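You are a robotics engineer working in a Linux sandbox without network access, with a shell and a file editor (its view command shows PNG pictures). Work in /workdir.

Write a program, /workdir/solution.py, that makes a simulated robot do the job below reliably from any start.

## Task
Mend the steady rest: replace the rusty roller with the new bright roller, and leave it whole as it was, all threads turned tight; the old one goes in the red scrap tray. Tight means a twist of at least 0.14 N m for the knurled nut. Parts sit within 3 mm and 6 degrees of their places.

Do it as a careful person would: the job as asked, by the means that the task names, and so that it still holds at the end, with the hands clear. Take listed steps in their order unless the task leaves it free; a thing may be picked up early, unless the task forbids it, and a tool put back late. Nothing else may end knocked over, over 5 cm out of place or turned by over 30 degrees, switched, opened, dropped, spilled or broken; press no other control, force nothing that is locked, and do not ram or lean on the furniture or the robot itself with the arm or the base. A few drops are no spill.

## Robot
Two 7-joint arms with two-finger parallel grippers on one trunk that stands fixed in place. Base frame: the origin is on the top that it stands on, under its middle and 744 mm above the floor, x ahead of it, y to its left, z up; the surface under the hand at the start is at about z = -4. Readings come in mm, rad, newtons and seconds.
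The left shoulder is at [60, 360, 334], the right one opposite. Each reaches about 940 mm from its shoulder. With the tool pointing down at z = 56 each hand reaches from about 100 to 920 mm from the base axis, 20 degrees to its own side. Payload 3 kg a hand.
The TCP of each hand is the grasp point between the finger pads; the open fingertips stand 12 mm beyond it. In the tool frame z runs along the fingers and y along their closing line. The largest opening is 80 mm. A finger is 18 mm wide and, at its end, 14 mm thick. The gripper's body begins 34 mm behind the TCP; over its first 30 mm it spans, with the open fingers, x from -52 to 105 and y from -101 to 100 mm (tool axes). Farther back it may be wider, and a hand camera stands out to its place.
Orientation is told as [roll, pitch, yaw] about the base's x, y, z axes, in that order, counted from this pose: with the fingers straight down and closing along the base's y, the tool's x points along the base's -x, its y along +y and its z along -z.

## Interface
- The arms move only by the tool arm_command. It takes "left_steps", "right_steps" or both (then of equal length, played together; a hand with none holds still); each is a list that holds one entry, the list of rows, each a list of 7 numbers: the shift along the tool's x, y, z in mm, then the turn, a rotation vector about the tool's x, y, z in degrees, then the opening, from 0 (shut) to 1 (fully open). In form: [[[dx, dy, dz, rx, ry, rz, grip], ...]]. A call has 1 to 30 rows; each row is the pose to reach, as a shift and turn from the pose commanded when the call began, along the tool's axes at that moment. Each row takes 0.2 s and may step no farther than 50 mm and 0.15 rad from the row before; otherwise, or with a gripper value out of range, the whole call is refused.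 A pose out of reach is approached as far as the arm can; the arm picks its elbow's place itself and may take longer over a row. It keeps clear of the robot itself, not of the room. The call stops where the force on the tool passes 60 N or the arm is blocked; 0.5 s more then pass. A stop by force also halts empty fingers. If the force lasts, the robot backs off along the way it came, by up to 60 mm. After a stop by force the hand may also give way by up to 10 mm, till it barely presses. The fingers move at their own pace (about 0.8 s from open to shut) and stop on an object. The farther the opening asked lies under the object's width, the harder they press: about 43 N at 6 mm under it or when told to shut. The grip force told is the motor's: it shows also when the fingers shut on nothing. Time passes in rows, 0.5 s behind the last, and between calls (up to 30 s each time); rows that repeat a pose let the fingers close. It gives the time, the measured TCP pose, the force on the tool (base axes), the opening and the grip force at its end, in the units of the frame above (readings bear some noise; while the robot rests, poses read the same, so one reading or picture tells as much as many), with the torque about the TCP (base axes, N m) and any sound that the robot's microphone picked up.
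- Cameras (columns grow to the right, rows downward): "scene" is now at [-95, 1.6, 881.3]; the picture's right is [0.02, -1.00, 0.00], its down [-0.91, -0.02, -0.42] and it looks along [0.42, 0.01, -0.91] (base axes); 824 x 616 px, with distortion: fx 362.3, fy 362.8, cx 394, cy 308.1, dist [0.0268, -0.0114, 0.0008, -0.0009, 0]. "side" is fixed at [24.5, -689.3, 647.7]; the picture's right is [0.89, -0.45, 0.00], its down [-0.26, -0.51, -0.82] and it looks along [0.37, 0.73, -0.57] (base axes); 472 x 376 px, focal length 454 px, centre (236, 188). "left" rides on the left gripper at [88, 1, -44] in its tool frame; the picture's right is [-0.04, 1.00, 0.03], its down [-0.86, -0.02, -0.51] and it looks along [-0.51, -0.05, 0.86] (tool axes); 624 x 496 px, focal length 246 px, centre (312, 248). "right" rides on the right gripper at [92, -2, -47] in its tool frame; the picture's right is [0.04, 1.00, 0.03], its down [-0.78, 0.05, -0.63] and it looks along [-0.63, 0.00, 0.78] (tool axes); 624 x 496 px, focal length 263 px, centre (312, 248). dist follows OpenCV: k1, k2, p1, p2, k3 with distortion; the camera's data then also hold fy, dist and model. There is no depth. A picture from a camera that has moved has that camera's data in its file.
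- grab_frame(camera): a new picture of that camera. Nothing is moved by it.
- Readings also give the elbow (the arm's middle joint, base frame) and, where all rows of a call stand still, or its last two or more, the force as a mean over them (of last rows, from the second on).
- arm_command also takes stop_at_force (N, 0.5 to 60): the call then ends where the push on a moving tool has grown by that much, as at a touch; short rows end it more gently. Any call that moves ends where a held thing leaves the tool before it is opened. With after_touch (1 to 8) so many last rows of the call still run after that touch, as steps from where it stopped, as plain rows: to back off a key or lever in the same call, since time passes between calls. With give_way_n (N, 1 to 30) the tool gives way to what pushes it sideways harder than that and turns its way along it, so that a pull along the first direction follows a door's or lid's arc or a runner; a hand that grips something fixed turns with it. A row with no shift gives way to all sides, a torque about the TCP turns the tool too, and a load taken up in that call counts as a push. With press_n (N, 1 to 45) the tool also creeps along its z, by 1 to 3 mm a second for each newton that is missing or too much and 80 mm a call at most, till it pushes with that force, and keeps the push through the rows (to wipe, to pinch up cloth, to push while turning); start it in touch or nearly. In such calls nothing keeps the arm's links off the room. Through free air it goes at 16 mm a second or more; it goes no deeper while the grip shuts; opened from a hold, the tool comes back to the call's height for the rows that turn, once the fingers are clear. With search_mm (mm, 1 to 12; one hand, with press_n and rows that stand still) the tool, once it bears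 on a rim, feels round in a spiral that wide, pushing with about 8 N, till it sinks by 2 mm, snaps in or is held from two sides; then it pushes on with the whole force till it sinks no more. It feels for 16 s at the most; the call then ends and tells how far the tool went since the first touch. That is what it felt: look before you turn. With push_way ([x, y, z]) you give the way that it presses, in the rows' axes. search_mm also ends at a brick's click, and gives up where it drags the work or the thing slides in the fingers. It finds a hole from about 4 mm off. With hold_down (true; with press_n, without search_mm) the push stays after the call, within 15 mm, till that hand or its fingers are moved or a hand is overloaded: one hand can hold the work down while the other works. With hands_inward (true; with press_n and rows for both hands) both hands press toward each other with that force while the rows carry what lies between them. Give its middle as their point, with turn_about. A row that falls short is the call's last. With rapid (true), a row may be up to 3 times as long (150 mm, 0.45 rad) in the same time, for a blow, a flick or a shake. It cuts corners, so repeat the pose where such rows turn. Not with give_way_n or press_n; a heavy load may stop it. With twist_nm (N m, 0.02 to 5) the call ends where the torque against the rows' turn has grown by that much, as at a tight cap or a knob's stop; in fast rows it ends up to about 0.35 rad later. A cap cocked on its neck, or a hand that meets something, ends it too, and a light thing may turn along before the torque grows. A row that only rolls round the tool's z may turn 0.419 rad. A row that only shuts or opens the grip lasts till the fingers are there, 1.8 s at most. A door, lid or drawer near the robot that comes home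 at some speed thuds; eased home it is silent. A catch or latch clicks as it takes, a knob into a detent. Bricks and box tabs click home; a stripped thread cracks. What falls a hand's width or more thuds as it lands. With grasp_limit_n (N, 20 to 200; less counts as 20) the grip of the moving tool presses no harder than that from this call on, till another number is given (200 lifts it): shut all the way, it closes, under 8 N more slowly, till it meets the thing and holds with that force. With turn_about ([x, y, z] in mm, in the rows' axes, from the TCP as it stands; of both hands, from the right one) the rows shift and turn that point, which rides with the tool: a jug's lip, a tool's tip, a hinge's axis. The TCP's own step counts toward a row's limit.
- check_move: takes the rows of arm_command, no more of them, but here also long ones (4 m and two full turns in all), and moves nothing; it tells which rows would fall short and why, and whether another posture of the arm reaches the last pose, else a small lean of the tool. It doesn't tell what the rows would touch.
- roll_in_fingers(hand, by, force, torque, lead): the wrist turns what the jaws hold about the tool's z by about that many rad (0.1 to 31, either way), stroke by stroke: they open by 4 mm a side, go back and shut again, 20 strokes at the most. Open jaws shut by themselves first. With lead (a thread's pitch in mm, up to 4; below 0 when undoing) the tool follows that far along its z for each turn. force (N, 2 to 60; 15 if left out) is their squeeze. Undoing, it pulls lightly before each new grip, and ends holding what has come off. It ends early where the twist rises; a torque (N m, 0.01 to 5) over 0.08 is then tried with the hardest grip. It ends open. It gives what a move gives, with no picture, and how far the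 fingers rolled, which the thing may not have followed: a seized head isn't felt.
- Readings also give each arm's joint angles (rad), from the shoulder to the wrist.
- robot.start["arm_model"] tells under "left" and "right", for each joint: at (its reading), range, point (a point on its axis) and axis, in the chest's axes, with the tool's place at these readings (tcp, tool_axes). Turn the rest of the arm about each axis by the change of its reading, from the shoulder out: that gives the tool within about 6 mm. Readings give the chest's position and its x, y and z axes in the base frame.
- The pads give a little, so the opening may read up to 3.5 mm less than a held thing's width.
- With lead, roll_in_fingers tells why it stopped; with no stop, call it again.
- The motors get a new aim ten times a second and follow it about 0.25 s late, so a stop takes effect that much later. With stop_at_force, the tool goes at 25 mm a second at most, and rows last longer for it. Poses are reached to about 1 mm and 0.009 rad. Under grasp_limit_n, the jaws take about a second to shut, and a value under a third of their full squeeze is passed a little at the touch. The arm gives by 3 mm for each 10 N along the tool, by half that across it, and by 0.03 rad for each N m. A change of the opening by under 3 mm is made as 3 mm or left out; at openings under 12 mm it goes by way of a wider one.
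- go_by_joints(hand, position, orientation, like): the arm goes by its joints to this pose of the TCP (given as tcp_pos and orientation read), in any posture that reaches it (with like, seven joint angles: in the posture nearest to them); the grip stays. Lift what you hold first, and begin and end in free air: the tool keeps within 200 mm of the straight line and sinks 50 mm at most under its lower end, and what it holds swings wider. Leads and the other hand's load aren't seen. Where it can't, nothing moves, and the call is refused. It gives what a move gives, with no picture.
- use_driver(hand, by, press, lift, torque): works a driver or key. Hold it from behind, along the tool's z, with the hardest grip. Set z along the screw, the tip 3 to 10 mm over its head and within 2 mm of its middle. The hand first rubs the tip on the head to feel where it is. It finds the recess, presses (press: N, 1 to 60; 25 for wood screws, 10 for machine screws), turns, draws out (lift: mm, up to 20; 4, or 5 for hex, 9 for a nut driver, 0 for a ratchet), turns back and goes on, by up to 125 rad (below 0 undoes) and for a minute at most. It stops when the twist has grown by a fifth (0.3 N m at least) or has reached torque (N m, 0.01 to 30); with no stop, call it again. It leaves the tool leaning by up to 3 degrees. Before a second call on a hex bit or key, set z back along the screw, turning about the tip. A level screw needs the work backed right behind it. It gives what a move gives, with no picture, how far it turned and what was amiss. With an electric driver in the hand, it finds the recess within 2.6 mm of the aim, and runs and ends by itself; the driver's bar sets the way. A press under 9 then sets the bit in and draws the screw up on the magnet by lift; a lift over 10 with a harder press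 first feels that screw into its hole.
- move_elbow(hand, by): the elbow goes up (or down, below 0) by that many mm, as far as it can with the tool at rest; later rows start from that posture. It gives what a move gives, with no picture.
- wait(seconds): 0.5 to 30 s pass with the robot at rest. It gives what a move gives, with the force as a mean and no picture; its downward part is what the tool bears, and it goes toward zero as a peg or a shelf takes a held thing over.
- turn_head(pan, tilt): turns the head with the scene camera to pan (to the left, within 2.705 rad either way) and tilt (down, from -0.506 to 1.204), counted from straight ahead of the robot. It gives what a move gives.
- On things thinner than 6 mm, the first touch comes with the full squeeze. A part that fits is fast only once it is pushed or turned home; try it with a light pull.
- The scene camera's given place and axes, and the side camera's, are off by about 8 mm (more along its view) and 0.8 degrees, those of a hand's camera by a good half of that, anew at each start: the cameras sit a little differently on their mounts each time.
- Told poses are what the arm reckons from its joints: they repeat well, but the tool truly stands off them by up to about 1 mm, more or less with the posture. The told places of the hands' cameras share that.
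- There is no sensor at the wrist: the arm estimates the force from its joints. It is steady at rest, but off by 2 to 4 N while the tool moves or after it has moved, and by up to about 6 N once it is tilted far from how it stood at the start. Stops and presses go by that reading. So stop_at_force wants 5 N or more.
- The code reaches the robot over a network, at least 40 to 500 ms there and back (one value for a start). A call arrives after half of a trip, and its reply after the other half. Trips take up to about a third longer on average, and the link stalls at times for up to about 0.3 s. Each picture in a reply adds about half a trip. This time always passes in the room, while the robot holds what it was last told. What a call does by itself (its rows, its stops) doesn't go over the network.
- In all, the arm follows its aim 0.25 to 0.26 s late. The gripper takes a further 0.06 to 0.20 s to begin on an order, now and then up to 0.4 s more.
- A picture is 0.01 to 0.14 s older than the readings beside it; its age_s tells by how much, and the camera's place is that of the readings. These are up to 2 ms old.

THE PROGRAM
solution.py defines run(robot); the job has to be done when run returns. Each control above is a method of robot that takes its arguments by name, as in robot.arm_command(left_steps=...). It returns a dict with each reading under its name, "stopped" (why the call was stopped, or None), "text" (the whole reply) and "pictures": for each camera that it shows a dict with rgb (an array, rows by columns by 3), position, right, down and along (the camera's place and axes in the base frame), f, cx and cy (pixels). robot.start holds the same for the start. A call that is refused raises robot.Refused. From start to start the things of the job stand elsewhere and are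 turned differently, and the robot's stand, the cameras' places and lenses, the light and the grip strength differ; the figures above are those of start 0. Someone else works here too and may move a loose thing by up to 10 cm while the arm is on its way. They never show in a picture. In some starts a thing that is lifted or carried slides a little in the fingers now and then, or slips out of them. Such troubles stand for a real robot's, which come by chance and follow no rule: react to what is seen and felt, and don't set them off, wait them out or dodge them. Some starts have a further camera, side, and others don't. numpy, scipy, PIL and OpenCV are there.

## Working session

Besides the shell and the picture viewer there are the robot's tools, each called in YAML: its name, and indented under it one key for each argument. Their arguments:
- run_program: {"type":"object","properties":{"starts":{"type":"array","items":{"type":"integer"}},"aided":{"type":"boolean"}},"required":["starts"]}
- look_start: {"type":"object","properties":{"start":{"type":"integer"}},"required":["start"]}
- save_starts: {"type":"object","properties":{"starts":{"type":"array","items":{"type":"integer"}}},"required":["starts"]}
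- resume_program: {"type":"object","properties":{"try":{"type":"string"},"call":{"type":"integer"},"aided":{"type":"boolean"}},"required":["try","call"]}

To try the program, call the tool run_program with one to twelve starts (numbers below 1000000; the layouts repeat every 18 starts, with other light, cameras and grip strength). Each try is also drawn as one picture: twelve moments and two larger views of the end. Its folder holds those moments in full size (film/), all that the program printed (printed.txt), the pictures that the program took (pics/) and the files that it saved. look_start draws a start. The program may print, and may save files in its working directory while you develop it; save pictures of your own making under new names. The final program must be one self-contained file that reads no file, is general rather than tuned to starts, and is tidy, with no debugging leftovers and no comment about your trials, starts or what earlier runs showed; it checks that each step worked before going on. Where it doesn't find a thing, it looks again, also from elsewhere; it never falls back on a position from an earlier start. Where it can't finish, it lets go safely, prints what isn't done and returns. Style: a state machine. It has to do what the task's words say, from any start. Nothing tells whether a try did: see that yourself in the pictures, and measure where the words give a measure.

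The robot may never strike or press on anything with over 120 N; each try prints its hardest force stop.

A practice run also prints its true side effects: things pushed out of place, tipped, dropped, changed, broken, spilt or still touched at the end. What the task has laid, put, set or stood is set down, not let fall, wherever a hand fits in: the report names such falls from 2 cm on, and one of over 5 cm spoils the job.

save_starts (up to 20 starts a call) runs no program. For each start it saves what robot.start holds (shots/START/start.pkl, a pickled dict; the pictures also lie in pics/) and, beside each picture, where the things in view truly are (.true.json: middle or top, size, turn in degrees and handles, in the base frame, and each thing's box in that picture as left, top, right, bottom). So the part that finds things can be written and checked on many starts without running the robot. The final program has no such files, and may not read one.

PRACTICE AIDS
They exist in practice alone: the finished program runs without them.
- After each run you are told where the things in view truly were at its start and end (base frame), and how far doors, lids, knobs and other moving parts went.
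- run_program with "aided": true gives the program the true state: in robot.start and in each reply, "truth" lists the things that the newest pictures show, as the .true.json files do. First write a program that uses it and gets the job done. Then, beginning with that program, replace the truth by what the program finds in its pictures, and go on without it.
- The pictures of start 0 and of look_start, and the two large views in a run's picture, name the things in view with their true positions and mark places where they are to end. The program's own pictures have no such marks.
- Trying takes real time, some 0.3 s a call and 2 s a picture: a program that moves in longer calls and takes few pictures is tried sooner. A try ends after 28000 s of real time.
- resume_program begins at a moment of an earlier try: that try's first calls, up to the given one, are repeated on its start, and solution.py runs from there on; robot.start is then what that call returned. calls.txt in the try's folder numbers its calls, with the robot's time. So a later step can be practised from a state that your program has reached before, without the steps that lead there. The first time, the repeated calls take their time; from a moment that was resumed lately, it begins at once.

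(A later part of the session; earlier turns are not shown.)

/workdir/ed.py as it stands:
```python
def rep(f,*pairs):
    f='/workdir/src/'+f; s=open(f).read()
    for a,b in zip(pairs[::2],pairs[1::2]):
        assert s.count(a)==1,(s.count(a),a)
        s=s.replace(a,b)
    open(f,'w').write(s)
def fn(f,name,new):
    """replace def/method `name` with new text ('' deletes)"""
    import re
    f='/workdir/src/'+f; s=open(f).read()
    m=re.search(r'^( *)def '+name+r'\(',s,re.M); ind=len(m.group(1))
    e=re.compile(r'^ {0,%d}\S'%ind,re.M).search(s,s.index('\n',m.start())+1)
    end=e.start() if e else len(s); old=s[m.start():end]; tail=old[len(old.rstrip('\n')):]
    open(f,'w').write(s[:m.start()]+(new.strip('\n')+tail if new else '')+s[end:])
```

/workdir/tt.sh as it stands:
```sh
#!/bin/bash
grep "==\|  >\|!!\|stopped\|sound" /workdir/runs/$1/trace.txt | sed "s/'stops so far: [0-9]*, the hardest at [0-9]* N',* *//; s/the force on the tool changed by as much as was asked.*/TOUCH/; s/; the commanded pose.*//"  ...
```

run_program:
  starts: [0,2,3,4,5,6,7,8,9,15]

```text
start 0: the program ran to its end; ended at 3692 s after 1703 calls; force stops 0; side effects: none; picture: runs/015_start0/film.png
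truly, at the start (base frame, mm): bright roller middle [277.0, 40.0, 43.0], turned -87.0 degrees; thrust collar middle [277.0, 40.0, 58.0], turned -87.0 degrees; bright roller middle [481.0, 302.0, 6.0], turned -124.0 degrees; thrust collar middle [356.0, 1.0, 58.0], turned -87.0 degrees; bright roller middle [351.0, 88.0, 43.0], turned -87.0 degrees; thrust collar middle [351.0, 88.0, 58.0], turned -87.0 degrees; knurled nut middle [277.0, 40.0, 70.0], turned -87.0 degrees; knurled nut middle [356.0, 1.0, 71.0], turned -140.0 degrees; knurled nut middle [351.0, 88.0, 70.0], turned -87.0 degrees; rusty roller middle [356.0, 1.0, 43.0], turned -87.0 degrees; red scrap tray top [257.0, -222.0, 0.0], turned -71.0 degrees; leaflet middle [632.0, 194.0, 131.0], turned -91.0 degrees; oilstone middle [624.0, -400.0, 17.0], turned -53.0 degrees; red scrap tray middle [257.0, -222.0, 11.0], turned -71.0 degrees; steady rest middle [325.0, 43.0, 36.0], turned -87.0 degrees
truly, at the end (base frame, mm): bright roller middle [277.0, 40.0, 43.0], turned -87.0 degrees; thrust collar middle [277.0, 40.0, 58.0], turned -87.0 degrees; bright roller middle [356.0, 1.0, 43.0], turned -87.0 degrees; thrust collar middle [355.0, 1.0, 58.0], turned -88.0 degrees; bright roller middle [351.0, 88.0, 43.0], turned -87.0 degrees; thrust collar middle [351.0, 88.0, 58.0], turned -87.0 degrees; knurled nut middle [277.0, 40.0, 70.0], turned -87.0 degrees; knurled nut middle [356.0, 1.0, 70.0], turned -173.0 degrees; knurled nut middle [351.0, 88.0, 70.0], turned -86.0 degrees; rusty roller middle [280.0, -205.0, 10.0], turned -118.0 degrees; red scrap tray top [257.0, -222.0, 0.0], turned -71.0 degrees
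TIGHTEN: a nut does not turn tight
TIGHTEN: a nut does not turn tight
TIGHTEN: a nut does not turn tight
TIGHTEN: a nut does not turn tight
TIGHTEN: a nut does not turn tight
TIGHTEN: a nut does not turn tight
TIGHTEN: a nut does not turn tight
TIGHTEN: a nut does not turn tight
TIGHTEN: a nut does not turn tight
TIGHTEN: a nut does not turn tight
TIGHTEN: the fingers did not get round the nut
TIGHTEN: a nut does not turn tight
TIGHTEN: a nut does not turn tight
TIGHTEN: the fingers did not get round the nut
TIGHTEN: a nut does not turn tight
Not done: 2 of the nuts are not known to be tight

start 2: the program ran to its end; ended at 3640 s after 1686 calls; force stops 0; side effects: none; picture: runs/015_start2/film.png
truly, at the start (base frame, mm): bright roller middle [207.0, 0.0, 39.0], turned -88.0 degrees; thrust collar middle [207.0, 0.0, 54.0], turned -88.0 degrees; bright roller middle [164.0, 143.0, 3.0], turned 95.0 degrees; thrust collar middle [284.0, -42.0, 54.0], turned -88.0 degrees; bright roller middle [281.0, 45.0, 39.0], turned -88.0 degrees; thrust collar middle [281.0, 45.0, 54.0], turned -88.0 degrees; knurled nut middle [207.0, 0.0, 67.0], turned -88.0 degrees; knurled nut middle [284.0, -42.0, 68.0], turned 100.0 degrees; knurled nut middle [281.0, 45.0, 67.0], turned -88.0 degrees; rusty roller middle [284.0, -42.0, 39.0], turned -88.0 degrees; red scrap tray top [218.0, -314.0, -2.0], turned -90.0 degrees; leaflet middle [563.0, 1.0, 126.0], turned -84.0 degrees; oilstone middle [571.0, -456.0, 4.0], turned -49.0 degrees; steady rest middle [254.0, 1.0, 32.0], turned -88.0 degrees; marker pen middle [505.0, 399.0, 2.0], turned -95.0 degrees; red scrap tray middle [218.0, -314.0, 9.0], turned -90.0 degrees
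truly, at the end (base frame, mm): bright roller middle [206.0, -1.0, 39.0], turned -89.0 degrees; thrust collar middle [206.0, -1.0, 54.0], turned -89.0 degrees; bright roller middle [283.0, -43.0, 39.0], turned 71.0 degrees; thrust collar middle [283.0, -43.0, 54.0], turned -88.0 degrees; bright roller middle [281.0, 44.0, 39.0], turned -89.0 degrees; thrust collar middle [281.0, 44.0, 54.0], turned -89.0 degrees; knurled nut middle [206.0, -1.0, 67.0], turned -89.0 degrees; knurled nut middle [283.0, -43.0, 67.0], turned 82.0 degrees; knurled nut middle [281.0, 44.0, 67.0], turned -89.0 degrees; rusty roller middle [250.0, -308.0, 7.0], turned -143.0 degrees; red scrap tray top [221.0, -314.0, -2.0], turned -90.0 degrees
TIGHTEN: a nut does not turn tight
TIGHTEN: a nut does not turn tight
TIGHTEN: a nut does not turn tight
TIGHTEN: the fingers did not get round the nut
TIGHTEN: a nut does not turn tight
TIGHTEN: a nut does not turn tight
TIGHTEN: a nut does not turn tight
TIGHTEN: a nut does not turn tight
TIGHTEN: a nut does not turn tight
TIGHTEN: a nut does not turn tight
TIGHTEN: the fingers did not get round the nut
TIGHTEN: a nut does not turn tight
TIGHTEN: a nut does not turn tight
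TIGHTEN: a nut does not turn tight
TIGHTEN: a nut does not turn tight
Not done: 3 of the nuts are not known to be tight

start 3: the program ran to its end; ended at 650 s after 280 calls; force stops 0; side effects: none; picture: runs/015_start3/film.png
truly, at the start (base frame, mm): bright roller middle [231.0, 40.0, 39.0], turned -86.0 degrees; thrust collar middle [231.0, 40.0, 54.0], turned -86.0 degrees; bright roller middle [204.0, 204.0, 5.0], turned 119.0 degrees; thrust collar middle [306.0, 3.0, 54.0], turned -86.0 degrees; bright roller middle [301.0, 86.0, 39.0], turned -86.0 degrees; thrust collar middle [301.0, 86.0, 54.0], turned -86.0 degrees; knurled nut middle [231.0, 40.0, 66.0], turned -86.0 degrees; knurled nut middle [306.0, 3.0, 67.0], turned 36.0 degrees; knurled nut middle [301.0, 86.0, 66.0], turned -86.0 degrees; rusty roller middle [306.0, 3.0, 39.0], turned -86.0 degrees; red scrap tray top [240.0, -250.0, 0.0], turned -99.0 degrees; leaflet middle [548.0, 17.0, 132.0], turned -89.0 degrees; steady rest middle [276.0, 43.0, 33.0], turned -86.0 degrees; red scrap tray middle [240.0, -250.0, 11.0], turned -99.0 degrees
truly, at the end (base frame, mm): bright roller middle [231.0, 40.0, 39.0], turned -86.0 degrees; thrust collar middle [231.0, 40.0, 54.0], turned -86.0 degrees; bright roller middle [204.0, 204.0, 5.0], turned 119.0 degrees; thrust collar middle [372.0, -236.0, 0.0], turned -121.0 degrees; bright roller middle [301.0, 86.0, 39.0], turned -86.0 degrees; thrust collar middle [301.0, 86.0, 54.0], turned -86.0 degrees; knurled nut middle [231.0, 40.0, 66.0], turned -86.0 degrees; knurled nut middle [368.0, -144.0, 2.0], turned 180.0 degrees; knurled nut middle [301.0, 86.0, 66.0], turned -86.0 degrees; rusty roller middle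 [273.0, -228.0, 9.0], turned -155.0 degrees; red scrap tray top [240.0, -250.0, 0.0], turned -99.0 degrees; steady rest middle [276.0, 43.0, 33.0], turned -86.0 degrees; red scrap tray middle [240.0, -250.0, 11.0], turned -99.0 degrees; marker pen middle [594.0, 564.0, 4.0], turned -87.0 degrees
SEARCH: the rusty roller is not to be found
SEARCH: the right hand did not get to [ 300. -640.  330.]
SEARCH: the right hand did not get to [ 300. -640.  330.]
SEARCH: the right hand did not get to [ 300. -640.  330.]
SEARCH: the right hand did not get to [ 300. -640.  330.]
SEARCH: the right hand did not get to [ 300. -640.  330.]
SEARCH: the right hand did not get to [ 300. -640.  330.]
SEARCH: the right hand did not get to [ 300. -640.  330.]
FINISH: the right hand did not get to [ 300. -640.  330.]
Not done: the rusty roller is not found; the new roller is lying loose; the collar is lying loose; the nut is lying loose; 3 of the nuts are not known to be tight

start 4: the program ran to its end; ended at 4433 s after 1789 calls; force stops 0; side effects: none; picture: runs/015_start4/film.png
truly, at the start (base frame, mm): bright roller middle [249.0, 33.0, 37.0], turned -90.0 degrees; thrust collar middle [249.0, 33.0, 52.0], turned -90.0 degrees; bright roller middle [246.0, 221.0, 3.0], turned -173.0 degrees; thrust collar middle [322.0, -9.0, 52.0], turned -90.0 degrees; bright roller middle [321.0, 75.0, 37.0], turned -90.0 degrees; thrust collar middle [321.0, 75.0, 52.0], turned -90.0 degrees; knurled nut middle [249.0, 33.0, 64.0], turned -90.0 degrees; knurled nut middle [322.0, -9.0, 64.0], turned 87.0 degrees; knurled nut middle [321.0, 75.0, 64.0], turned -90.0 degrees; rusty roller middle [322.0, -9.0, 37.0], turned -90.0 degrees; red scrap tray top [269.0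, -287.0, -2.0], turned -90.0 degrees; leaflet middle [555.0, 47.0, 130.0], turned -89.0 degrees; steady rest middle [294.0, 33.0, 31.0], turned -90.0 degrees; marker pen middle [507.0, 450.0, 3.0], turned -82.0 degrees; oilstone middle [653.0, -505.0, 5.0], turned -129.0 degrees
truly, at the end (base frame, mm): bright roller middle [248.0, 35.0, 37.0], turned -90.0 degrees; thrust collar middle [248.0, 35.0, 52.0], turned -90.0 degrees; bright roller middle [321.0, -7.0, 37.0], turned 168.0 degrees; thrust collar middle [321.0, -7.0, 52.0], turned -89.0 degrees; bright roller middle [320.0, 76.0, 37.0], turned -90.0 degrees; thrust collar middle [320.0, 76.0, 52.0], turned -90.0 degrees; knurled nut middle [248.0, 35.0, 64.0], turned -90.0 degrees; knurled nut middle [320.0, -7.0, 64.0], turned -143.0 degrees; knurled nut middle [320.0, 76.0, 64.0], turned -90.0 degrees; rusty roller middle [268.0, -288.0, 7.0], turned -123.0 degrees; red scrap tray top [269.0, -287.0, -2.0], turned -90.0 degrees; marker pen middle [507.0, 450.0, 3.0], turned -82.0 degrees
TIGHTEN: a nut does not turn tight
TIGHTEN: a nut does not turn tight
TIGHTEN: a nut does not turn tight
TIGHTEN: a nut does not turn tight
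TIGHTEN: a nut does not turn tight
TIGHTEN: a nut does not turn tight
TIGHTEN: a nut does not turn tight
TIGHTEN: a nut does not turn tight
TIGHTEN: a nut does not turn tight
TIGHTEN: a nut does not turn tight
TIGHTEN: a nut does not turn tight
TIGHTEN: a nut does not turn tight
TIGHTEN: a nut does not turn tight
TIGHTEN: a nut does not turn tight
TIGHTEN: a nut does not turn tight
Not done: 3 of the nuts are not known to be tight

start 5: the program ran to its end; ended at 3845 s after 1585 calls; force stops 0; side effects: none; picture: runs/015_start5/film.png
truly, at the start (base frame, mm): bright roller middle [283.0, 55.0, 41.0], turned -86.0 degrees; thrust collar middle [283.0, 55.0, 56.0], turned -86.0 degrees; bright roller middle [307.0, 334.0, 5.0], turned -64.0 degrees; thrust collar middle [361.0, 17.0, 56.0], turned -86.0 degrees; bright roller middle [355.0, 104.0, 41.0], turned -86.0 degrees; thrust collar middle [355.0, 104.0, 56.0], turned -86.0 degrees; knurled nut middle [283.0, 55.0, 69.0], turned -86.0 degrees; knurled nut middle [361.0, 17.0, 69.0], turned -86.0 degrees; knurled nut middle [355.0, 104.0, 69.0], turned -86.0 degrees; rusty roller middle [361.0, 17.0, 41.0], turned -86.0 degrees; red scrap tray top [287.0, -189.0, -1.0], turned -85.0 degrees; leaflet middle [616.0, 17.0, 136.0], turned -93.0 degrees; marker pen middle [662.0, 561.0, 4.0], turned -114.0 degrees; steady rest middle [330.0, 58.0, 34.0], turned -86.0 degrees; red scrap tray middle [287.0, -189.0, 10.0], turned -85.0 degrees
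truly, at the end (base frame, mm): bright roller middle [282.0, 55.0, 41.0], turned -86.0 degrees; thrust collar middle [282.0, 55.0, 56.0], turned -86.0 degrees; bright roller middle [361.0, 17.0, 41.0], turned -83.0 degrees; thrust collar middle [361.0, 17.0, 56.0], turned -88.0 degrees; bright roller middle [355.0, 104.0, 41.0], turned -86.0 degrees; thrust collar middle [355.0, 104.0, 56.0], turned -86.0 degrees; knurled nut middle [282.0, 55.0, 69.0], turned -86.0 degrees; knurled nut middle [361.0, 17.0, 69.0], turned -130.0 degrees; knurled nut middle [355.0, 104.0, 69.0], turned -86.0 degrees; rusty roller middle [288.0, -189.0, 9.0], turned -101.0 degrees; red scrap tray top [288.0, -189.0, -1.0], turned -85.0 degrees
LAY_ASIDE: the nut has slipped out of the fingers
PICK_UP: the nut has slipped out of the fingers
PICK_UP: the nut has slipped out of the fingers
TIGHTEN: a nut does not turn tight
TIGHTEN: a nut does not turn tight
TIGHTEN: a nut does not turn tight
TIGHTEN: a nut does not turn tight
TIGHTEN: a nut does not turn tight
TIGHTEN: a nut does not turn tight
TIGHTEN: a nut does not turn tight
TIGHTEN: a nut does not turn tight
TIGHTEN: a nut does not turn tight
TIGHTEN: a nut does not turn tight
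TIGHTEN: a nut does not turn tight
TIGHTEN: a nut does not turn tight
Not done: 3 of the nuts are not known to be tight

start 6: the program ran to its end; ended at 1094 s after 432 calls; force stops 0; side effects: sr frame was pushed out of place; picture: runs/015_start6/film.png
truly, at the start (base frame, mm): bright roller middle [236.0, 95.0, 39.0], turned -90.0 degrees; thrust collar middle [236.0, 95.0, 54.0], turned -90.0 degrees; bright roller middle [239.0, 341.0, 4.0], turned -62.0 degrees; thrust collar middle [309.0, 53.0, 54.0], turned -90.0 degrees; bright roller middle [309.0, 136.0, 39.0], turned -90.0 degrees; thrust collar middle [309.0, 136.0, 54.0], turned -90.0 degrees; knurled nut middle [236.0, 95.0, 66.0], turned -90.0 degrees; knurled nut middle [309.0, 53.0, 66.0], turned -90.0 degrees; knurled nut middle [309.0, 136.0, 66.0], turned -90.0 degrees; rusty roller middle [309.0, 53.0, 39.0], turned -90.0 degrees; red scrap tray top [254.0, -186.0, 0.0], turned -90.0 degrees; leaflet middle [561.0, 15.0, 122.0], turned -87.0 degrees; marker pen middle [608.0, 556.0, 4.0], turned -46.0 degrees; steady rest middle [282.0, 95.0, 33.0], turned -90.0 degrees; red scrap tray middle [254.0, -186.0, 11.0], turned -90.0 degrees
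truly, at the end (base frame, mm): bright roller middle [265.0, 23.0, 39.0], turned -85.0 degrees; thrust collar middle [265.0, 23.0, 54.0], turned -85.0 degrees; bright roller middle [340.0, -13.0, 39.0], turned -14.0 degrees; thrust collar middle [340.0, -13.0, 54.0], turned -85.0 degrees; bright roller middle [333.0, 70.0, 39.0], turned -85.0 degrees; thrust collar middle [333.0, 70.0, 54.0], turned -85.0 degrees; knurled nut middle [264.0, 23.0, 66.0], turned -85.0 degrees; knurled nut middle [340.0, -13.0, 66.0], turned 59.0 degrees; knurled nut middle [333.0, 70.0, 66.0], turned -85.0 degrees; rusty roller middle [256.0, -186.0, 9.0], turned -107.0 degrees; red scrap tray top [254.0, -186.0, 0.0], turned -90.0 degrees
FIT: the nut does not go down the stud
FIT: the nut does not go down the stud
FIT: the nut does not go down the stud
FIT: the nut does not go down the stud
FIT: the nut does not go down the stud
FIT: the nut does not go down the stud
FIT: the nut does not go down the stud
FIT: the nut does not go down the stud
FIT: the nut does not go down the stud
FIT: the nut does not go down the stud
FIT: the nut does not go down the stud
FIT: the nut does not go down the stud
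FIT: the nut does not go down the stud
FIT: the nut has slipped out of the fingers
TIGHTEN: the fingers did not get round the nut
Not done: the nut is not found; 3 of the nuts are not known to be tight

start 7: the program ran to its end; ended at 4067 s after 1919 calls; force stops 0; side effects: none; picture: runs/015_start7/film.png
truly, at the start (base frame, mm): bright roller middle [222.0, -10.0, 40.0], turned -85.0 degrees; thrust collar middle [222.0, -10.0, 55.0], turned -85.0 degrees; bright roller middle [217.0, 288.0, 5.0], turned -72.0 degrees; thrust collar middle [298.0, -45.0, 55.0], turned -85.0 degrees; bright roller middle [290.0, 39.0, 40.0], turned -85.0 degrees; thrust collar middle [290.0, 39.0, 55.0], turned -85.0 degrees; knurled nut middle [222.0, -10.0, 67.0], turned -85.0 degrees; knurled nut middle [298.0, -45.0, 67.0], turned 120.0 degrees; knurled nut middle [290.0, 39.0, 67.0], turned -85.0 degrees; rusty roller middle [298.0, -45.0, 40.0], turned -85.0 degrees; red scrap tray top [247.0, -251.0, 0.0], turned -83.0 degrees; leaflet middle [522.0, -9.0, 119.0], turned -77.0 degrees; red scrap tray middle [247.0, -251.0, 11.0], turned -83.0 degrees; oilstone middle [580.0, -486.0, 15.0], turned -84.0 degrees; steady rest middle [267.0, -6.0, 34.0], turned -85.0 degrees
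truly, at the end (base frame, mm): bright roller middle [222.0, -10.0, 40.0], turned -85.0 degrees; thrust collar middle [222.0, -10.0, 55.0], turned -85.0 degrees; bright roller middle [298.0, -45.0, 40.0], turned -20.0 degrees; thrust collar middle [298.0, -45.0, 55.0], turned -84.0 degrees; bright roller middle [290.0, 39.0, 40.0], turned -85.0 degrees; thrust collar middle [290.0, 39.0, 55.0], turned -85.0 degrees; knurled nut middle [222.0, -10.0, 67.0], turned -85.0 degrees; knurled nut middle [298.0, -45.0, 67.0], turned -138.0 degrees; knurled nut middle [290.0, 39.0, 67.0], turned -85.0 degrees; rusty roller middle [246.0, -251.0, 9.0], turned -107.0 degrees; red scrap tray top [247.0, -251.0, 0.0], turned -83.0 degrees; marker pen middle [474.0, 523.0, 5.0], turned -64.0 degrees; oilstone middle [580.0, -486.0, 15.0], turned -84.0 degrees
TIGHTEN: a nut does not turn tight
TIGHTEN: a nut does not turn tight
TIGHTEN: a nut does not turn tight
TIGHTEN: a nut does not turn tight
TIGHTEN: a nut does not turn tight
TIGHTEN: a nut does not turn tight
TIGHTEN: a nut does not turn tight
TIGHTEN: a nut does not turn tight
TIGHTEN: a nut does not turn tight
TIGHTEN: a nut does not turn tight
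TIGHTEN: a nut does not turn tight
TIGHTEN: a nut does not turn tight
TIGHTEN: a nut does not turn tight
TIGHTEN: a nut does not turn tight
TIGHTEN: a nut does not turn tight
Not done: 3 of the nuts are not known to be tight

start 8: the program ran to its end; ended at 3058 s after 1122 calls; force stops 3, the hardest at 84 N; side effects: none; picture: runs/015_start8/film.png
truly, at the start (base frame, mm): bright roller middle [298.0, -60.0, 41.0], turned -82.0 degrees; thrust collar middle [298.0, -60.0, 55.0], turned -82.0 degrees; bright roller middle [242.0, 254.0, 9.0], turned -112.0 degrees; thrust collar middle [371.0, -89.0, 55.0], turned -82.0 degrees; bright roller middle [359.0, -11.0, 41.0], turned -82.0 degrees; thrust collar middle [359.0, -11.0, 55.0], turned -82.0 degrees; knurled nut middle [298.0, -60.0, 66.0], turned -82.0 degrees; knurled nut middle [371.0, -89.0, 66.0], turned -82.0 degrees; knurled nut middle [359.0, -11.0, 66.0], turned -82.0 degrees; rusty roller middle [371.0, -89.0, 41.0], turned -82.0 degrees; red scrap tray top [275.0, -334.0, 4.0], turned -97.0 degrees; leaflet middle [596.0, -71.0, 130.0], turned -90.0 degrees; red scrap tray middle [275.0, -334.0, 16.0], turned -97.0 degrees; oilstone middle [661.0, -539.0, 10.0], turned -118.0 degrees; steady rest middle [340.0, -54.0, 35.0], turned -82.0 degrees; marker pen middle [640.0, 379.0, 9.0], turned -13.0 degrees
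truly, at the end (base frame, mm): bright roller middle [334.0, -6.0, 41.0], turned -126.0 degrees; thrust collar middle [334.0, -6.0, 55.0], turned -126.0 degrees; bright roller middle [367.0, -77.0, 41.0], turned -165.0 degrees; thrust collar middle [367.0, -77.0, 55.0], turned -103.0 degrees; bright roller middle [412.0, -13.0, 41.0], turned -126.0 degrees; thrust collar middle [412.0, -13.0, 55.0], turned -126.0 degrees; knurled nut middle [334.0, -6.0, 66.0], turned -125.0 degrees; knurled nut middle [367.0, -77.0, 66.0], turned 7.0 degrees; knurled nut middle [412.0, -13.0, 66.0], turned -125.0 degrees; rusty roller middle [297.0, -331.0, 13.0], turned -135.0 degrees; red scrap tray top [275.0, -334.0, 4.0], turned -97.0 degrees; red scrap tray middle [275.0, -334.0, 16.0], turned -97.0 degrees
PICK_UP: the right hand did not get to [243. 254.  77.]
FIT: the nut does not go down the stud
FIT: the nut does not go down the stud
FIT: the nut does not go down the stud
TIGHTEN: a nut does not turn tight
TIGHTEN: a nut does not turn tight
TIGHTEN: a nut does not turn tight
TIGHTEN: a nut does not turn tight
TIGHTEN: the fingers did not get round the nut
SEARCH: the steady rest was not where it had been
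TIGHTEN: the fingers did not get round the nut
TIGHTEN: the fingers did not get round the nut
TIGHTEN: the fingers did not get round the nut
TIGHTEN: the fingers did not get round the nut
TIGHTEN: the fingers did not get round the nut
Not done: the nut is not found; 3 of the nuts are not known to be tight

start 9: the program ran to its end; ended at 68 s after 105 calls; force stops 0; side effects: none; picture: runs/015_start9/film.png
truly, at the start (base frame, mm): bright roller middle [281.0, 35.0, 42.0], turned -92.0 degrees; thrust collar middle [281.0, 35.0, 57.0], turned -92.0 degrees; bright roller middle [325.0, 327.0, 6.0], turned 56.0 degrees; thrust collar middle [353.0, -9.0, 57.0], turned -92.0 degrees; bright roller middle [356.0, 76.0, 42.0], turned -92.0 degrees; thrust collar middle [356.0, 76.0, 57.0], turned -92.0 degrees; knurled nut middle [281.0, 35.0, 69.0], turned -92.0 degrees; knurled nut middle [353.0, -9.0, 69.0], turned -92.0 degrees; knurled nut middle [356.0, 76.0, 69.0], turned -92.0 degrees; rusty roller middle [353.0, -9.0, 42.0], turned -92.0 degrees; red scrap tray top [266.0, -247.0, 1.0], turned -80.0 degrees; leaflet middle [577.0, -5.0, 125.0], turned -94.0 degrees; steady rest middle [327.0, 34.0, 35.0], turned -92.0 degrees
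truly, at the end (base frame, mm): bright roller middle [281.0, 35.0, 42.0], turned -92.0 degrees; thrust collar middle [281.0, 35.0, 57.0], turned -92.0 degrees; bright roller middle [325.0, 327.0, 6.0], turned 56.0 degrees; thrust collar middle [353.0, -9.0, 57.0], turned -92.0 degrees; bright roller middle [356.0, 76.0, 42.0], turned -92.0 degrees; thrust collar middle [356.0, 76.0, 57.0], turned -92.0 degrees; knurled nut middle [281.0, 35.0, 69.0], turned -92.0 degrees; knurled nut middle [353.0, -9.0, 69.0], turned -92.0 degrees; knurled nut middle [356.0, 76.0, 69.0], turned -92.0 degrees; rusty roller middle [353.0, -9.0, 42.0], turned -92.0 degrees; red scrap tray top [266.0, -247.0, 1.0], turned -80.0 degrees; steady rest middle [327.0, 34.0, 35.0], turned -92.0 degrees; leaflet middle [577.0, -5.0, 125.0], turned -94.0 degrees; marker pen middle [682.0, 525.0, 6.0], turned -103.0 degrees
UNSCREW: no hand gets to [354.  -9.  75.]
UNSCREW: no hand gets to [354.  -9.  75.]
UNSCREW: no hand gets to [354.  -9.  75.]
UNSCREW: no hand gets to [354.  -9.  75.]
UNSCREW: no hand gets to [354.  -9.  75.]
UNSCREW: no hand gets to [354.  -9.  75.]
UNSCREW: no hand gets to [354.  -9.  75.]
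UNSCREW: no hand gets to [354.  -9.  75.]
UNSCREW: no hand gets to [354.  -9.  75.]
UNSCREW: no hand gets to [354.  -9.  75.]
UNSCREW: no hand gets to [354.  -9.  75.]
UNSCREW: no hand gets to [354.  -9.  75.]
UNSCREW: no hand gets to [354.  -9.  75.]
UNSCREW: no hand gets to [354.  -9.  75.]
UNSCREW: no hand gets to [354.  -9.  75.]
FINISH: the right hand did not get to [ 300. -640.  330.]
Not done: the rusty roller is on its stud; the new roller is lying loose; 3 of the nuts are not known to be tight

start 15: the program ran to its end; ended at 549 s after 572 calls; force stops 0; side effects: none; picture: runs/015_start15/film.png
truly, at the start (base frame, mm): bright roller middle [271.0, 54.0, 33.0], turned -85.0 degrees; thrust collar middle [271.0, 54.0, 46.0], turned -85.0 degrees; bright roller middle [53.0, 208.0, -1.0], turned -84.0 degrees; thrust collar middle [343.0, 20.0, 46.0], turned -85.0 degrees; bright roller middle [336.0, 100.0, 33.0], turned -85.0 degrees; thrust collar middle [336.0, 100.0, 46.0], turned -85.0 degrees; knurled nut middle [271.0, 54.0, 58.0], turned -85.0 degrees; knurled nut middle [343.0, 20.0, 60.0], turned 54.0 degrees; knurled nut middle [336.0, 100.0, 58.0], turned -85.0 degrees; rusty roller middle [343.0, 20.0, 33.0], turned -85.0 degrees; red scrap tray top [301.0, -198.0, -6.0], turned -80.0 degrees; leaflet middle [583.0, 184.0, 132.0], turned -85.0 degrees; oilstone middle [639.0, -343.0, 1.0], turned -35.0 degrees; steady rest middle [314.0, 58.0, 26.0], turned -85.0 degrees; marker pen middle [634.0, 558.0, -1.0], turned -71.0 degrees; red scrap tray middle [301.0, -198.0, 4.0], turned -80.0 degrees
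truly, at the end (base frame, mm): bright roller middle [270.0, 54.0, 33.0], turned -86.0 degrees; thrust collar middle [270.0, 54.0, 46.0], turned -86.0 degrees; bright roller middle [53.0, 208.0, -1.0], turned -84.0 degrees; thrust collar middle [433.0, -184.0, -5.0], turned -114.0 degrees; bright roller middle [336.0, 100.0, 33.0], turned -86.0 degrees; thrust collar middle [336.0, 100.0, 46.0], turned -86.0 degrees; knurled nut middle [270.0, 54.0, 58.0], turned -85.0 degrees; knurled nut middle [436.0, -104.0, -3.0], turned -147.0 degrees; knurled nut middle [336.0, 100.0, 58.0], turned -86.0 degrees; rusty roller middle [301.0, -198.0, 3.0], turned -106.0 degrees; red scrap tray top [301.0, -198.0, -6.0], turned -80.0 degrees
PICK_UP: no hand gets to [ 53. 207.   9.]
PICK_UP: no hand gets to [ 53. 207.   9.]
PICK_UP: no hand gets to [ 53. 207.   9.]
PICK_UP: no hand gets to [ 53. 207.   9.]
PICK_UP: no hand gets to [ 53. 207.   9.]
PICK_UP: no hand gets to [ 53. 207.   9.]
PICK_UP: no hand gets to [ 53. 207.   9.]
PICK_UP: no hand gets to [ 53. 207.   9.]
PICK_UP: no hand gets to [ 53. 207.   9.]
PICK_UP: no hand gets to [ 53. 207.   9.]
PICK_UP: no hand gets to [ 53. 207.   9.]
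PICK_UP: no hand gets to [ 53. 207.   9.]
PICK_UP: no hand gets to [ 53. 207.   9.]
PICK_UP: no hand gets to [ 53. 207.   9.]
PICK_UP: no hand gets to [ 53. 207.   9.]
Not done: the new roller is lying loose; the collar is lying loose; the nut is lying loose; 3 of the nuts are not known to be tight
```

```bash
cd /workdir
for r in 7 0; do n=$(grep -n -m1 "> bears_twist" runs/015_start$r/trace.txt | cut -d: -f1); sed -n "$((n-12)),$((n+14))p" runs/015_start$r/trace.txt | cut -c1-250; echo; done
```

```text
   > reach_nut 3.54
  #259 tighten r t650 [298.2, -44.3, 73.4] [-0.005, 0.002, 0.307] F [0.0, -1.0, -1.0] Tz 0.03 op 37.8 {'by': 31.0, 'force': 30, 'torque': 0.22, 'lead': 1.28} ['fingers rolled: 15.045', 'strokes: 7', 'stopped: the twist at the wrist rose to the torque
  #260 jaws r t651 [298.2, -44.3, 73.4] [-0.005, 0.002, 0.307] F [0.1, -1.1, -1.0] Tz 0.03 op 37.8 {'grasp_limit_n': 200} 
  #261 pic 36 right
   > see_on_stud [298.2, -44.0, 59.8] sup0.90 tilt0.0
  #262 line r t652 [298.2, -44.3, 73.4] [-0.005, 0.002, 0.307] F [0.1, -1.1, -1.0] Tz 0.03 op 37.8 {'stop_at_force': 8.0} 
   > lower -0.2
   > reach_nut -0.15
  #263 jaws r t655 [298.3, -44.3, 73.4] [0.003, -0.002, 0.307] F [-0.2, -1.7, -1.0] Tz 0.08 op 23.9 {'grasp_limit_n': 20} 
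  #264 jaws r t656 [298.3, -44.3, 73.4] [0.004, -0.001, 0.305] F [-0.2, -1.6, -1.0] Tz 0.06 op 23.7 {'grasp_limit_n': 200} 
  #265 bears_twist r t657 [298.3, -44.3, 73.5] [0.004, -0.001, 0.298] F [-0.2, -1.8, -1.0] Tz 0.04 op 23.7 {'twist_nm': 0.3} ['stopped in row 3 (right hand): the torque grew by the amount asked; the commanded pose is now the measured one']
  #266 jaws r t658 [298.3, -44.3, 73.4] [0.004, -0.001, 0.298] F [0.1, -1.9, -1.2] Tz 0.02 op 38.6 {'grasp_limit_n': 200} 
   > bears_twist False
  #267 jaws r t660 [298.3, -44.3, 73.4] [0.004, -0.001, 0.298] F [-0.1, -1.8, -1.0] Tz 0.01 op 23.9 {'grasp_limit_n': 20} 
  #268 jaws r t661 [298.3, -44.3, 73.4] [0.003, -0.002, 0.297] F [0.0, -1.7, -1.1] Tz 0.0 op 23.7 {'grasp_limit_n': 200} 
  #269 bears_twist r t662 [298.3, -44.3, 73.4] [0.003, -0.002, 0.293] F [0.2, -2.0, -0.6] Tz -0.02 op 23.7 {'twist_nm': 0.3} ['stopped in row 3 (right hand): the torque grew by the amount asked; the commanded pose is now the measured one']
  #270 jaws r t664 [298.3, -44.4, 73.3] [0.003, -0.002, 0.293] F [0.3, -2.1, -0.8] Tz -0.01 op 38.6 {'grasp_limit_n': 200} 
   > bears_twist False
  #271 tighten r t677 [298.3, -44.4, 73.4] [0.001, -0.002, 0.194] F [-0.5, -0.6, 1.1] Tz 0.05 op 37.9 {'by': 31.0, 'force': 30, 'torque': 0.22, 'lead': 1.28} ['fingers rolled: 0.0', 'strokes: 2', 'stopped: the twist at the wrist rose to the torque as
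  #272 jaws r t678 [298.3, -44.3, 73.4] [0.001, -0.002, 0.194] F [-0.5, -0.6, 1.1] Tz 0.05 op 37.9 {'grasp_limit_n': 200} 
  #273 pic 37 right
   > see_on_stud [298.1, -44.1, 59.9] sup0.88 tilt0.0
  #274 line r t679 [298.3, -44.3, 73.4] [0.001, -0.002, 0.194] F [-0.5, -0.6, 1.1] Tz 0.05 op 37.9 {'stop_at_force': 8.0} 
   > lower -0.3
   > reach_nut 0.02
  #275 jaws r t681 [298.3, -44.4, 73.4] [0.001, -0.002, 0.194] F [-0.4, -0.8, 1.2] Tz 0.05 op 24.1 {'grasp_limit_n': 20} 
  #276 jaws r t682 [298.3, -44.4, 73.4] [0.001, -0.002, 0.194] F [-0.5, -0.8, 1.3] Tz 0.05 op 23.7 {'grasp_limit_n': 200} 

  #253 jaws r t706 [355.9, 0.7, 76.8] [0.002, -0.002, 1.389] F [0.1, -0.2, 0.5] Tz 0.15 op 39.2 {'grasp_limit_n': 200} 
  #254 pic 44 right
   > see_on_stud [356.2, 1.3, 63.0] sup0.69 tilt0.0
  #255 line r t706 [356.9, 1.3, 76.6] [0.002, -0.002, 1.389] F [-0.6, -0.4, 1.1] Tz 0.14 op 39.2 {} 
  #256 line r t707 [356.3, 1.2, 76.7] [0.002, -0.002, 1.389] F [-1.0, -1.9, 1.5] Tz 0.16 op 39.2 {} 
  #257 line r t708 [355.3, 1.2, 76.6] [-0.003, 0.006, 1.39] F [-0.3, 0.4, 1.1] Tz 0.14 op 39.2 {'stop_at_force': 8.0} 
   > lower -0.2
   > reach_nut 0.16
  #258 jaws r t710 [356.0, 1.3, 76.6] [-0.005, 0.006, 1.39] F [1.2, -2.3, 0.3] Tz 0.27 op 25.2 {'grasp_limit_n': 20} 
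  #259 jaws r t711 [356.0, 1.3, 76.6] [-0.005, 0.007, 1.389] F [1.4, -2.3, 0.3] Tz 0.25 op 24.8 {'grasp_limit_n': 200} 
  #260 bears_twist r t714 [356.2, 1.6, 76.8] [-0.002, 0.007, 1.253] F [-0.4, 0.0, 1.3] Tz 0.09 op 24.8 {'twist_nm': 0.3} ['stopped in row 10 (right hand): the torque grew by the amount asked; the commanded pose is now the measured one']
  #261 jaws r t716 [356.1, 1.6, 76.7] [-0.004, 0.007, 1.257] F [-0.7, -0.3, 2.7] Tz 0.3 op 40.0 {'grasp_limit_n': 200} 
   > bears_twist False
  #262 jaws r t717 [356.1, 1.6, 76.7] [-0.004, 0.007, 1.259] F [-0.7, -0.4, 2.9] Tz 0.3 op 25.2 {'grasp_limit_n': 20} 
  #263 jaws r t718 [356.1, 1.6, 76.7] [-0.004, 0.007, 1.259] F [-0.8, -0.3, 2.8] Tz 0.27 op 24.8 {'grasp_limit_n': 200} 
  #264 bears_twist r t720 [356.2, 1.6, 76.7] [-0.002, 0.009, 1.244] F [-1.1, -0.3, 3.2] Tz 0.24 op 24.8 {'twist_nm': 0.3} ['stopped in row 3 (right hand): the torque grew by the amount asked; the commanded pose is now the measured one']
  #265 jaws r t721 [356.2, 1.6, 76.7] [-0.002, 0.007, 1.248] F [-1.1, 0.2, 2.8] Tz 0.27 op 40.0 {'grasp_limit_n': 200} 
   > bears_twist False
  #266 tighten r t733 [356.2, 1.5, 76.7] [0.0, 0.007, 1.182] F [-0.6, -0.3, 2.3] Tz 0.14 op 39.2 {'by': 31.0, 'force': 30, 'torque': 0.22, 'lead': 1.34} ['fingers rolled: 0.017', 'strokes: 2', 'stopped: the twist at the wrist rose to the torque asked
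  #267 jaws r t734 [356.2, 1.5, 76.7] [0.0, 0.007, 1.182] F [-0.6, -0.3, 2.3] Tz 0.14 op 39.2 {'grasp_limit_n': 200} 
  #268 pic 45 right
   > see_on_stud [356.0, 1.3, 63.0] sup0.70 tilt0.0
  #269 line r t735 [356.2, 1.5, 76.7] [0.0, 0.007, 1.182] F [-0.6, -0.3, 2.3] Tz 0.13 op 39.2 {} 
  #270 line r t736 [356.2, 1.5, 76.7] [0.002, -0.005, 1.181] F [-1.9, 1.2, 0.8] Tz 0.29 op 39.2 {} 
  #271 line r t736 [355.2, 1.0, 77.0] [0.0, -0.005, 1.181] F [-1.2, -0.4, 1.6] Tz 0.31 op 39.2 {'stop_at_force': 8.0} 
   > lower 0.2
   > reach_nut 0.14
```

```bash
cd /workdir && for r in 6 8; do n=$(grep -n -m1 "== FIT nut" runs/015_start$r/trace.txt | cut -d: -f1); sed -n "$((n)),$((n+16))p" runs/015_start$r/trace.txt | grep -v travel | cut -c1-330; echo; done; for r in 0 2 4 5 7; do ./tt.sh 015_start$r 150 | grep -A5 "== FIT nut" | grep "hold\|lower"; done
```

```text
== FIT nut real 747
  #245 pic 34 right
   > see_hold [0.3, 0.3, 13.9] sup0.96 tilt1.0
   > track_rest [286.4, 94.2, -5.8] sup0.77 tilt0.0 yaw0.4 stud[310.8, 52.5, -5.8]
  #246 line r t526 [310.8, 53.1, 107.3] [-0.004, 0.0, 1.024] F [-0.1, -0.5, 0.8] Tz 0.1 op 23.7 {} 
  #247 line r t527 [311.9, 52.2, 107.9] [0.005, 0.005, 1.024] F [-0.3, -0.2, 0.6] Tz -0.01 op 23.7 {} 
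  #248 line r t528 [310.5, 52.2, 107.9] [-0.004, 0.0, 1.024] F [-0.4, -0.4, 0.4] Tz 0.03 op 23.7 {} 
  #249 line r t530 [312.4, 53.2, 86.4] [-0.004, 0.0, 1.023] F [0.1, -0.5, 0.7] Tz 0.2 op 23.7 {'stop_at_force': 6.0} 
  #250 line r t531 [311.0, 52.9, 81.2] [0.001, 0.0, 1.025] F [1.0, 0.0, 0.7] Tz 0.21 op 23.7 {'stop_at_force': 6.0} ["stopped in row 6 (right hand): the force on the tool changed by as much as was asked; the commanded pose now lies on the row's line, as far along as t"]
   > lower 4.2
  #251 fit r t537 [311.8, 50.3, 81.1] [0.002, -0.005, 1.025] F [1.4, 0.5, 0.7] Tz 0.23 op 23.7 {'press_n': 12, 'search_mm': 3} ['the right tool went since the first touch: [0.9, -2.5, 0.1]', 'stopped in row 15 (right hand): it sank and bears again, or is held from two sides; the commanded pose is now the measured one']
  #252 fit r t543 [312.5, 50.7, 81.2] [0.002, -0.011, 1.028] F [1.5, 1.5, -0.1] Tz 0.17 op 23.7 {'press_n': 12, 'search_mm': 3} ['the right tool went since the first touch: [0.7, 0.1, 0.1]', 'stopped in row 15 (right hand): it sank and bears again, or is held from two sides; the commanded pose is now the measured one']
  #253 fit r t549 [313.4, 49.7, 81.3] [0.002, -0.015, 1.032] F [0.8, 0.9, 0.7] Tz 0.08 op 23.7 {'press_n': 12, 'search_mm': 3} ['the right tool went since the first touch: [1.0, -1.1, 0.1]', 'stopped in row 15 (right hand): it sank and bears again, or is held from two sides; the commanded pose is now the measured one']
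  #254 line r t550 [313.4, 49.6, 81.4] [0.002, -0.015, 1.032] F [1.1, 0.6, 0.2] Tz 0.17 op 23.7 {'stop_at_force': 14.0} ["stopped in row 2 (right hand): the force on the tool changed by as much as was asked; the commanded pose now lies on the row's line, as far along as t"]
!!  Trouble the nut does not go down the stud
== FIT nut real 816

== FIT nut real 831
  #257 pic 34 right
   > see_hold [-0.1, 0.8, 14.3] sup0.85 tilt2.8
   > track_rest [342.0, -54.8, -0.8] sup0.89 tilt0.0 yaw8.2 stud[369.8, -90.1, -0.8]
  #258 line r t652 [370.4, -90.7, 106.5] [0.0, 0.002, 0.72] F [0.3, 0.0, 0.8] Tz 0.03 op 21.8 {} 
  #259 line r t654 [369.5, -90.8, 86.6] [0.0, 0.002, 0.72] F [-1.0, 0.5, 0.8] Tz 0.06 op 21.8 {'stop_at_force': 6.0} 
  #260 line r t657 [370.0, -91.0, 81.3] [0.0, 0.002, 0.72] F [-1.1, -0.1, 1.0] Tz 0.13 op 21.8 {'stop_at_force': 6.0} ["stopped in row 6 (right hand): the force on the tool changed by as much as was asked; the commanded pose now lies on the row's line, as far along as t"]
   > lower 4.0
  #261 fit r t674 [373.2, -90.4, 81.3] [0.002, -0.002, 0.727] F [-2.2, 3.1, 6.3] Tz 0.02 op 21.8 {'press_n': 12, 'search_mm': 3} ['the right tool went since the first touch: [3.2, 0.2, 0.0]']
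  #262 fit r t691 [375.4, -87.8, 81.5] [0.002, -0.005, 0.696] F [-4.6, 1.9, 5.5] Tz 0.03 op 21.8 {'press_n': 12, 'search_mm': 3} ['the right tool went since the first touch: [2.0, 2.6, 0.0]']
  #263 fit r t708 [377.1, -85.5, 81.4] [0.0, -0.007, 0.702] F [-5.1, 0.4, 7.4] Tz 0.07 op 21.8 {'press_n': 12, 'search_mm': 3} ['the right tool went since the first touch: [2.1, 2.3, 0.0]']
  #264 line r t710 [376.9, -87.7, 81.5] [0.002, -0.003, 0.717] F [-3.0, -0.2, -1.5] Tz 0.22 op 21.8 {'stop_at_force': 14.0} ["stopped in row 3 (right hand): the force on the tool changed by as much as was asked; the commanded pose now lies on the row's line, as far along as t"]
!!  Trouble the nut does not go down the stud
== FIT nut real 1000
  #267 pic 35 right

   > see_hold [0.1, -0.1, 13.8] sup1.00 tilt2.9
   > lower 3.9
   > see_hold [0.6, -0.2, 13.7] sup0.96 tilt1.8
   > lower 3.7
   > see_hold [-0.2, 0.5, 14.0] sup0.95 tilt2.5
   > lower 3.4
   > see_hold [0.2, 0.2, 16.7] sup0.93 tilt2.2
   > lower 3.5
   > see_hold [-0.3, 0.3, 14.1] sup0.93 tilt0.2
   > lower 2.0
```

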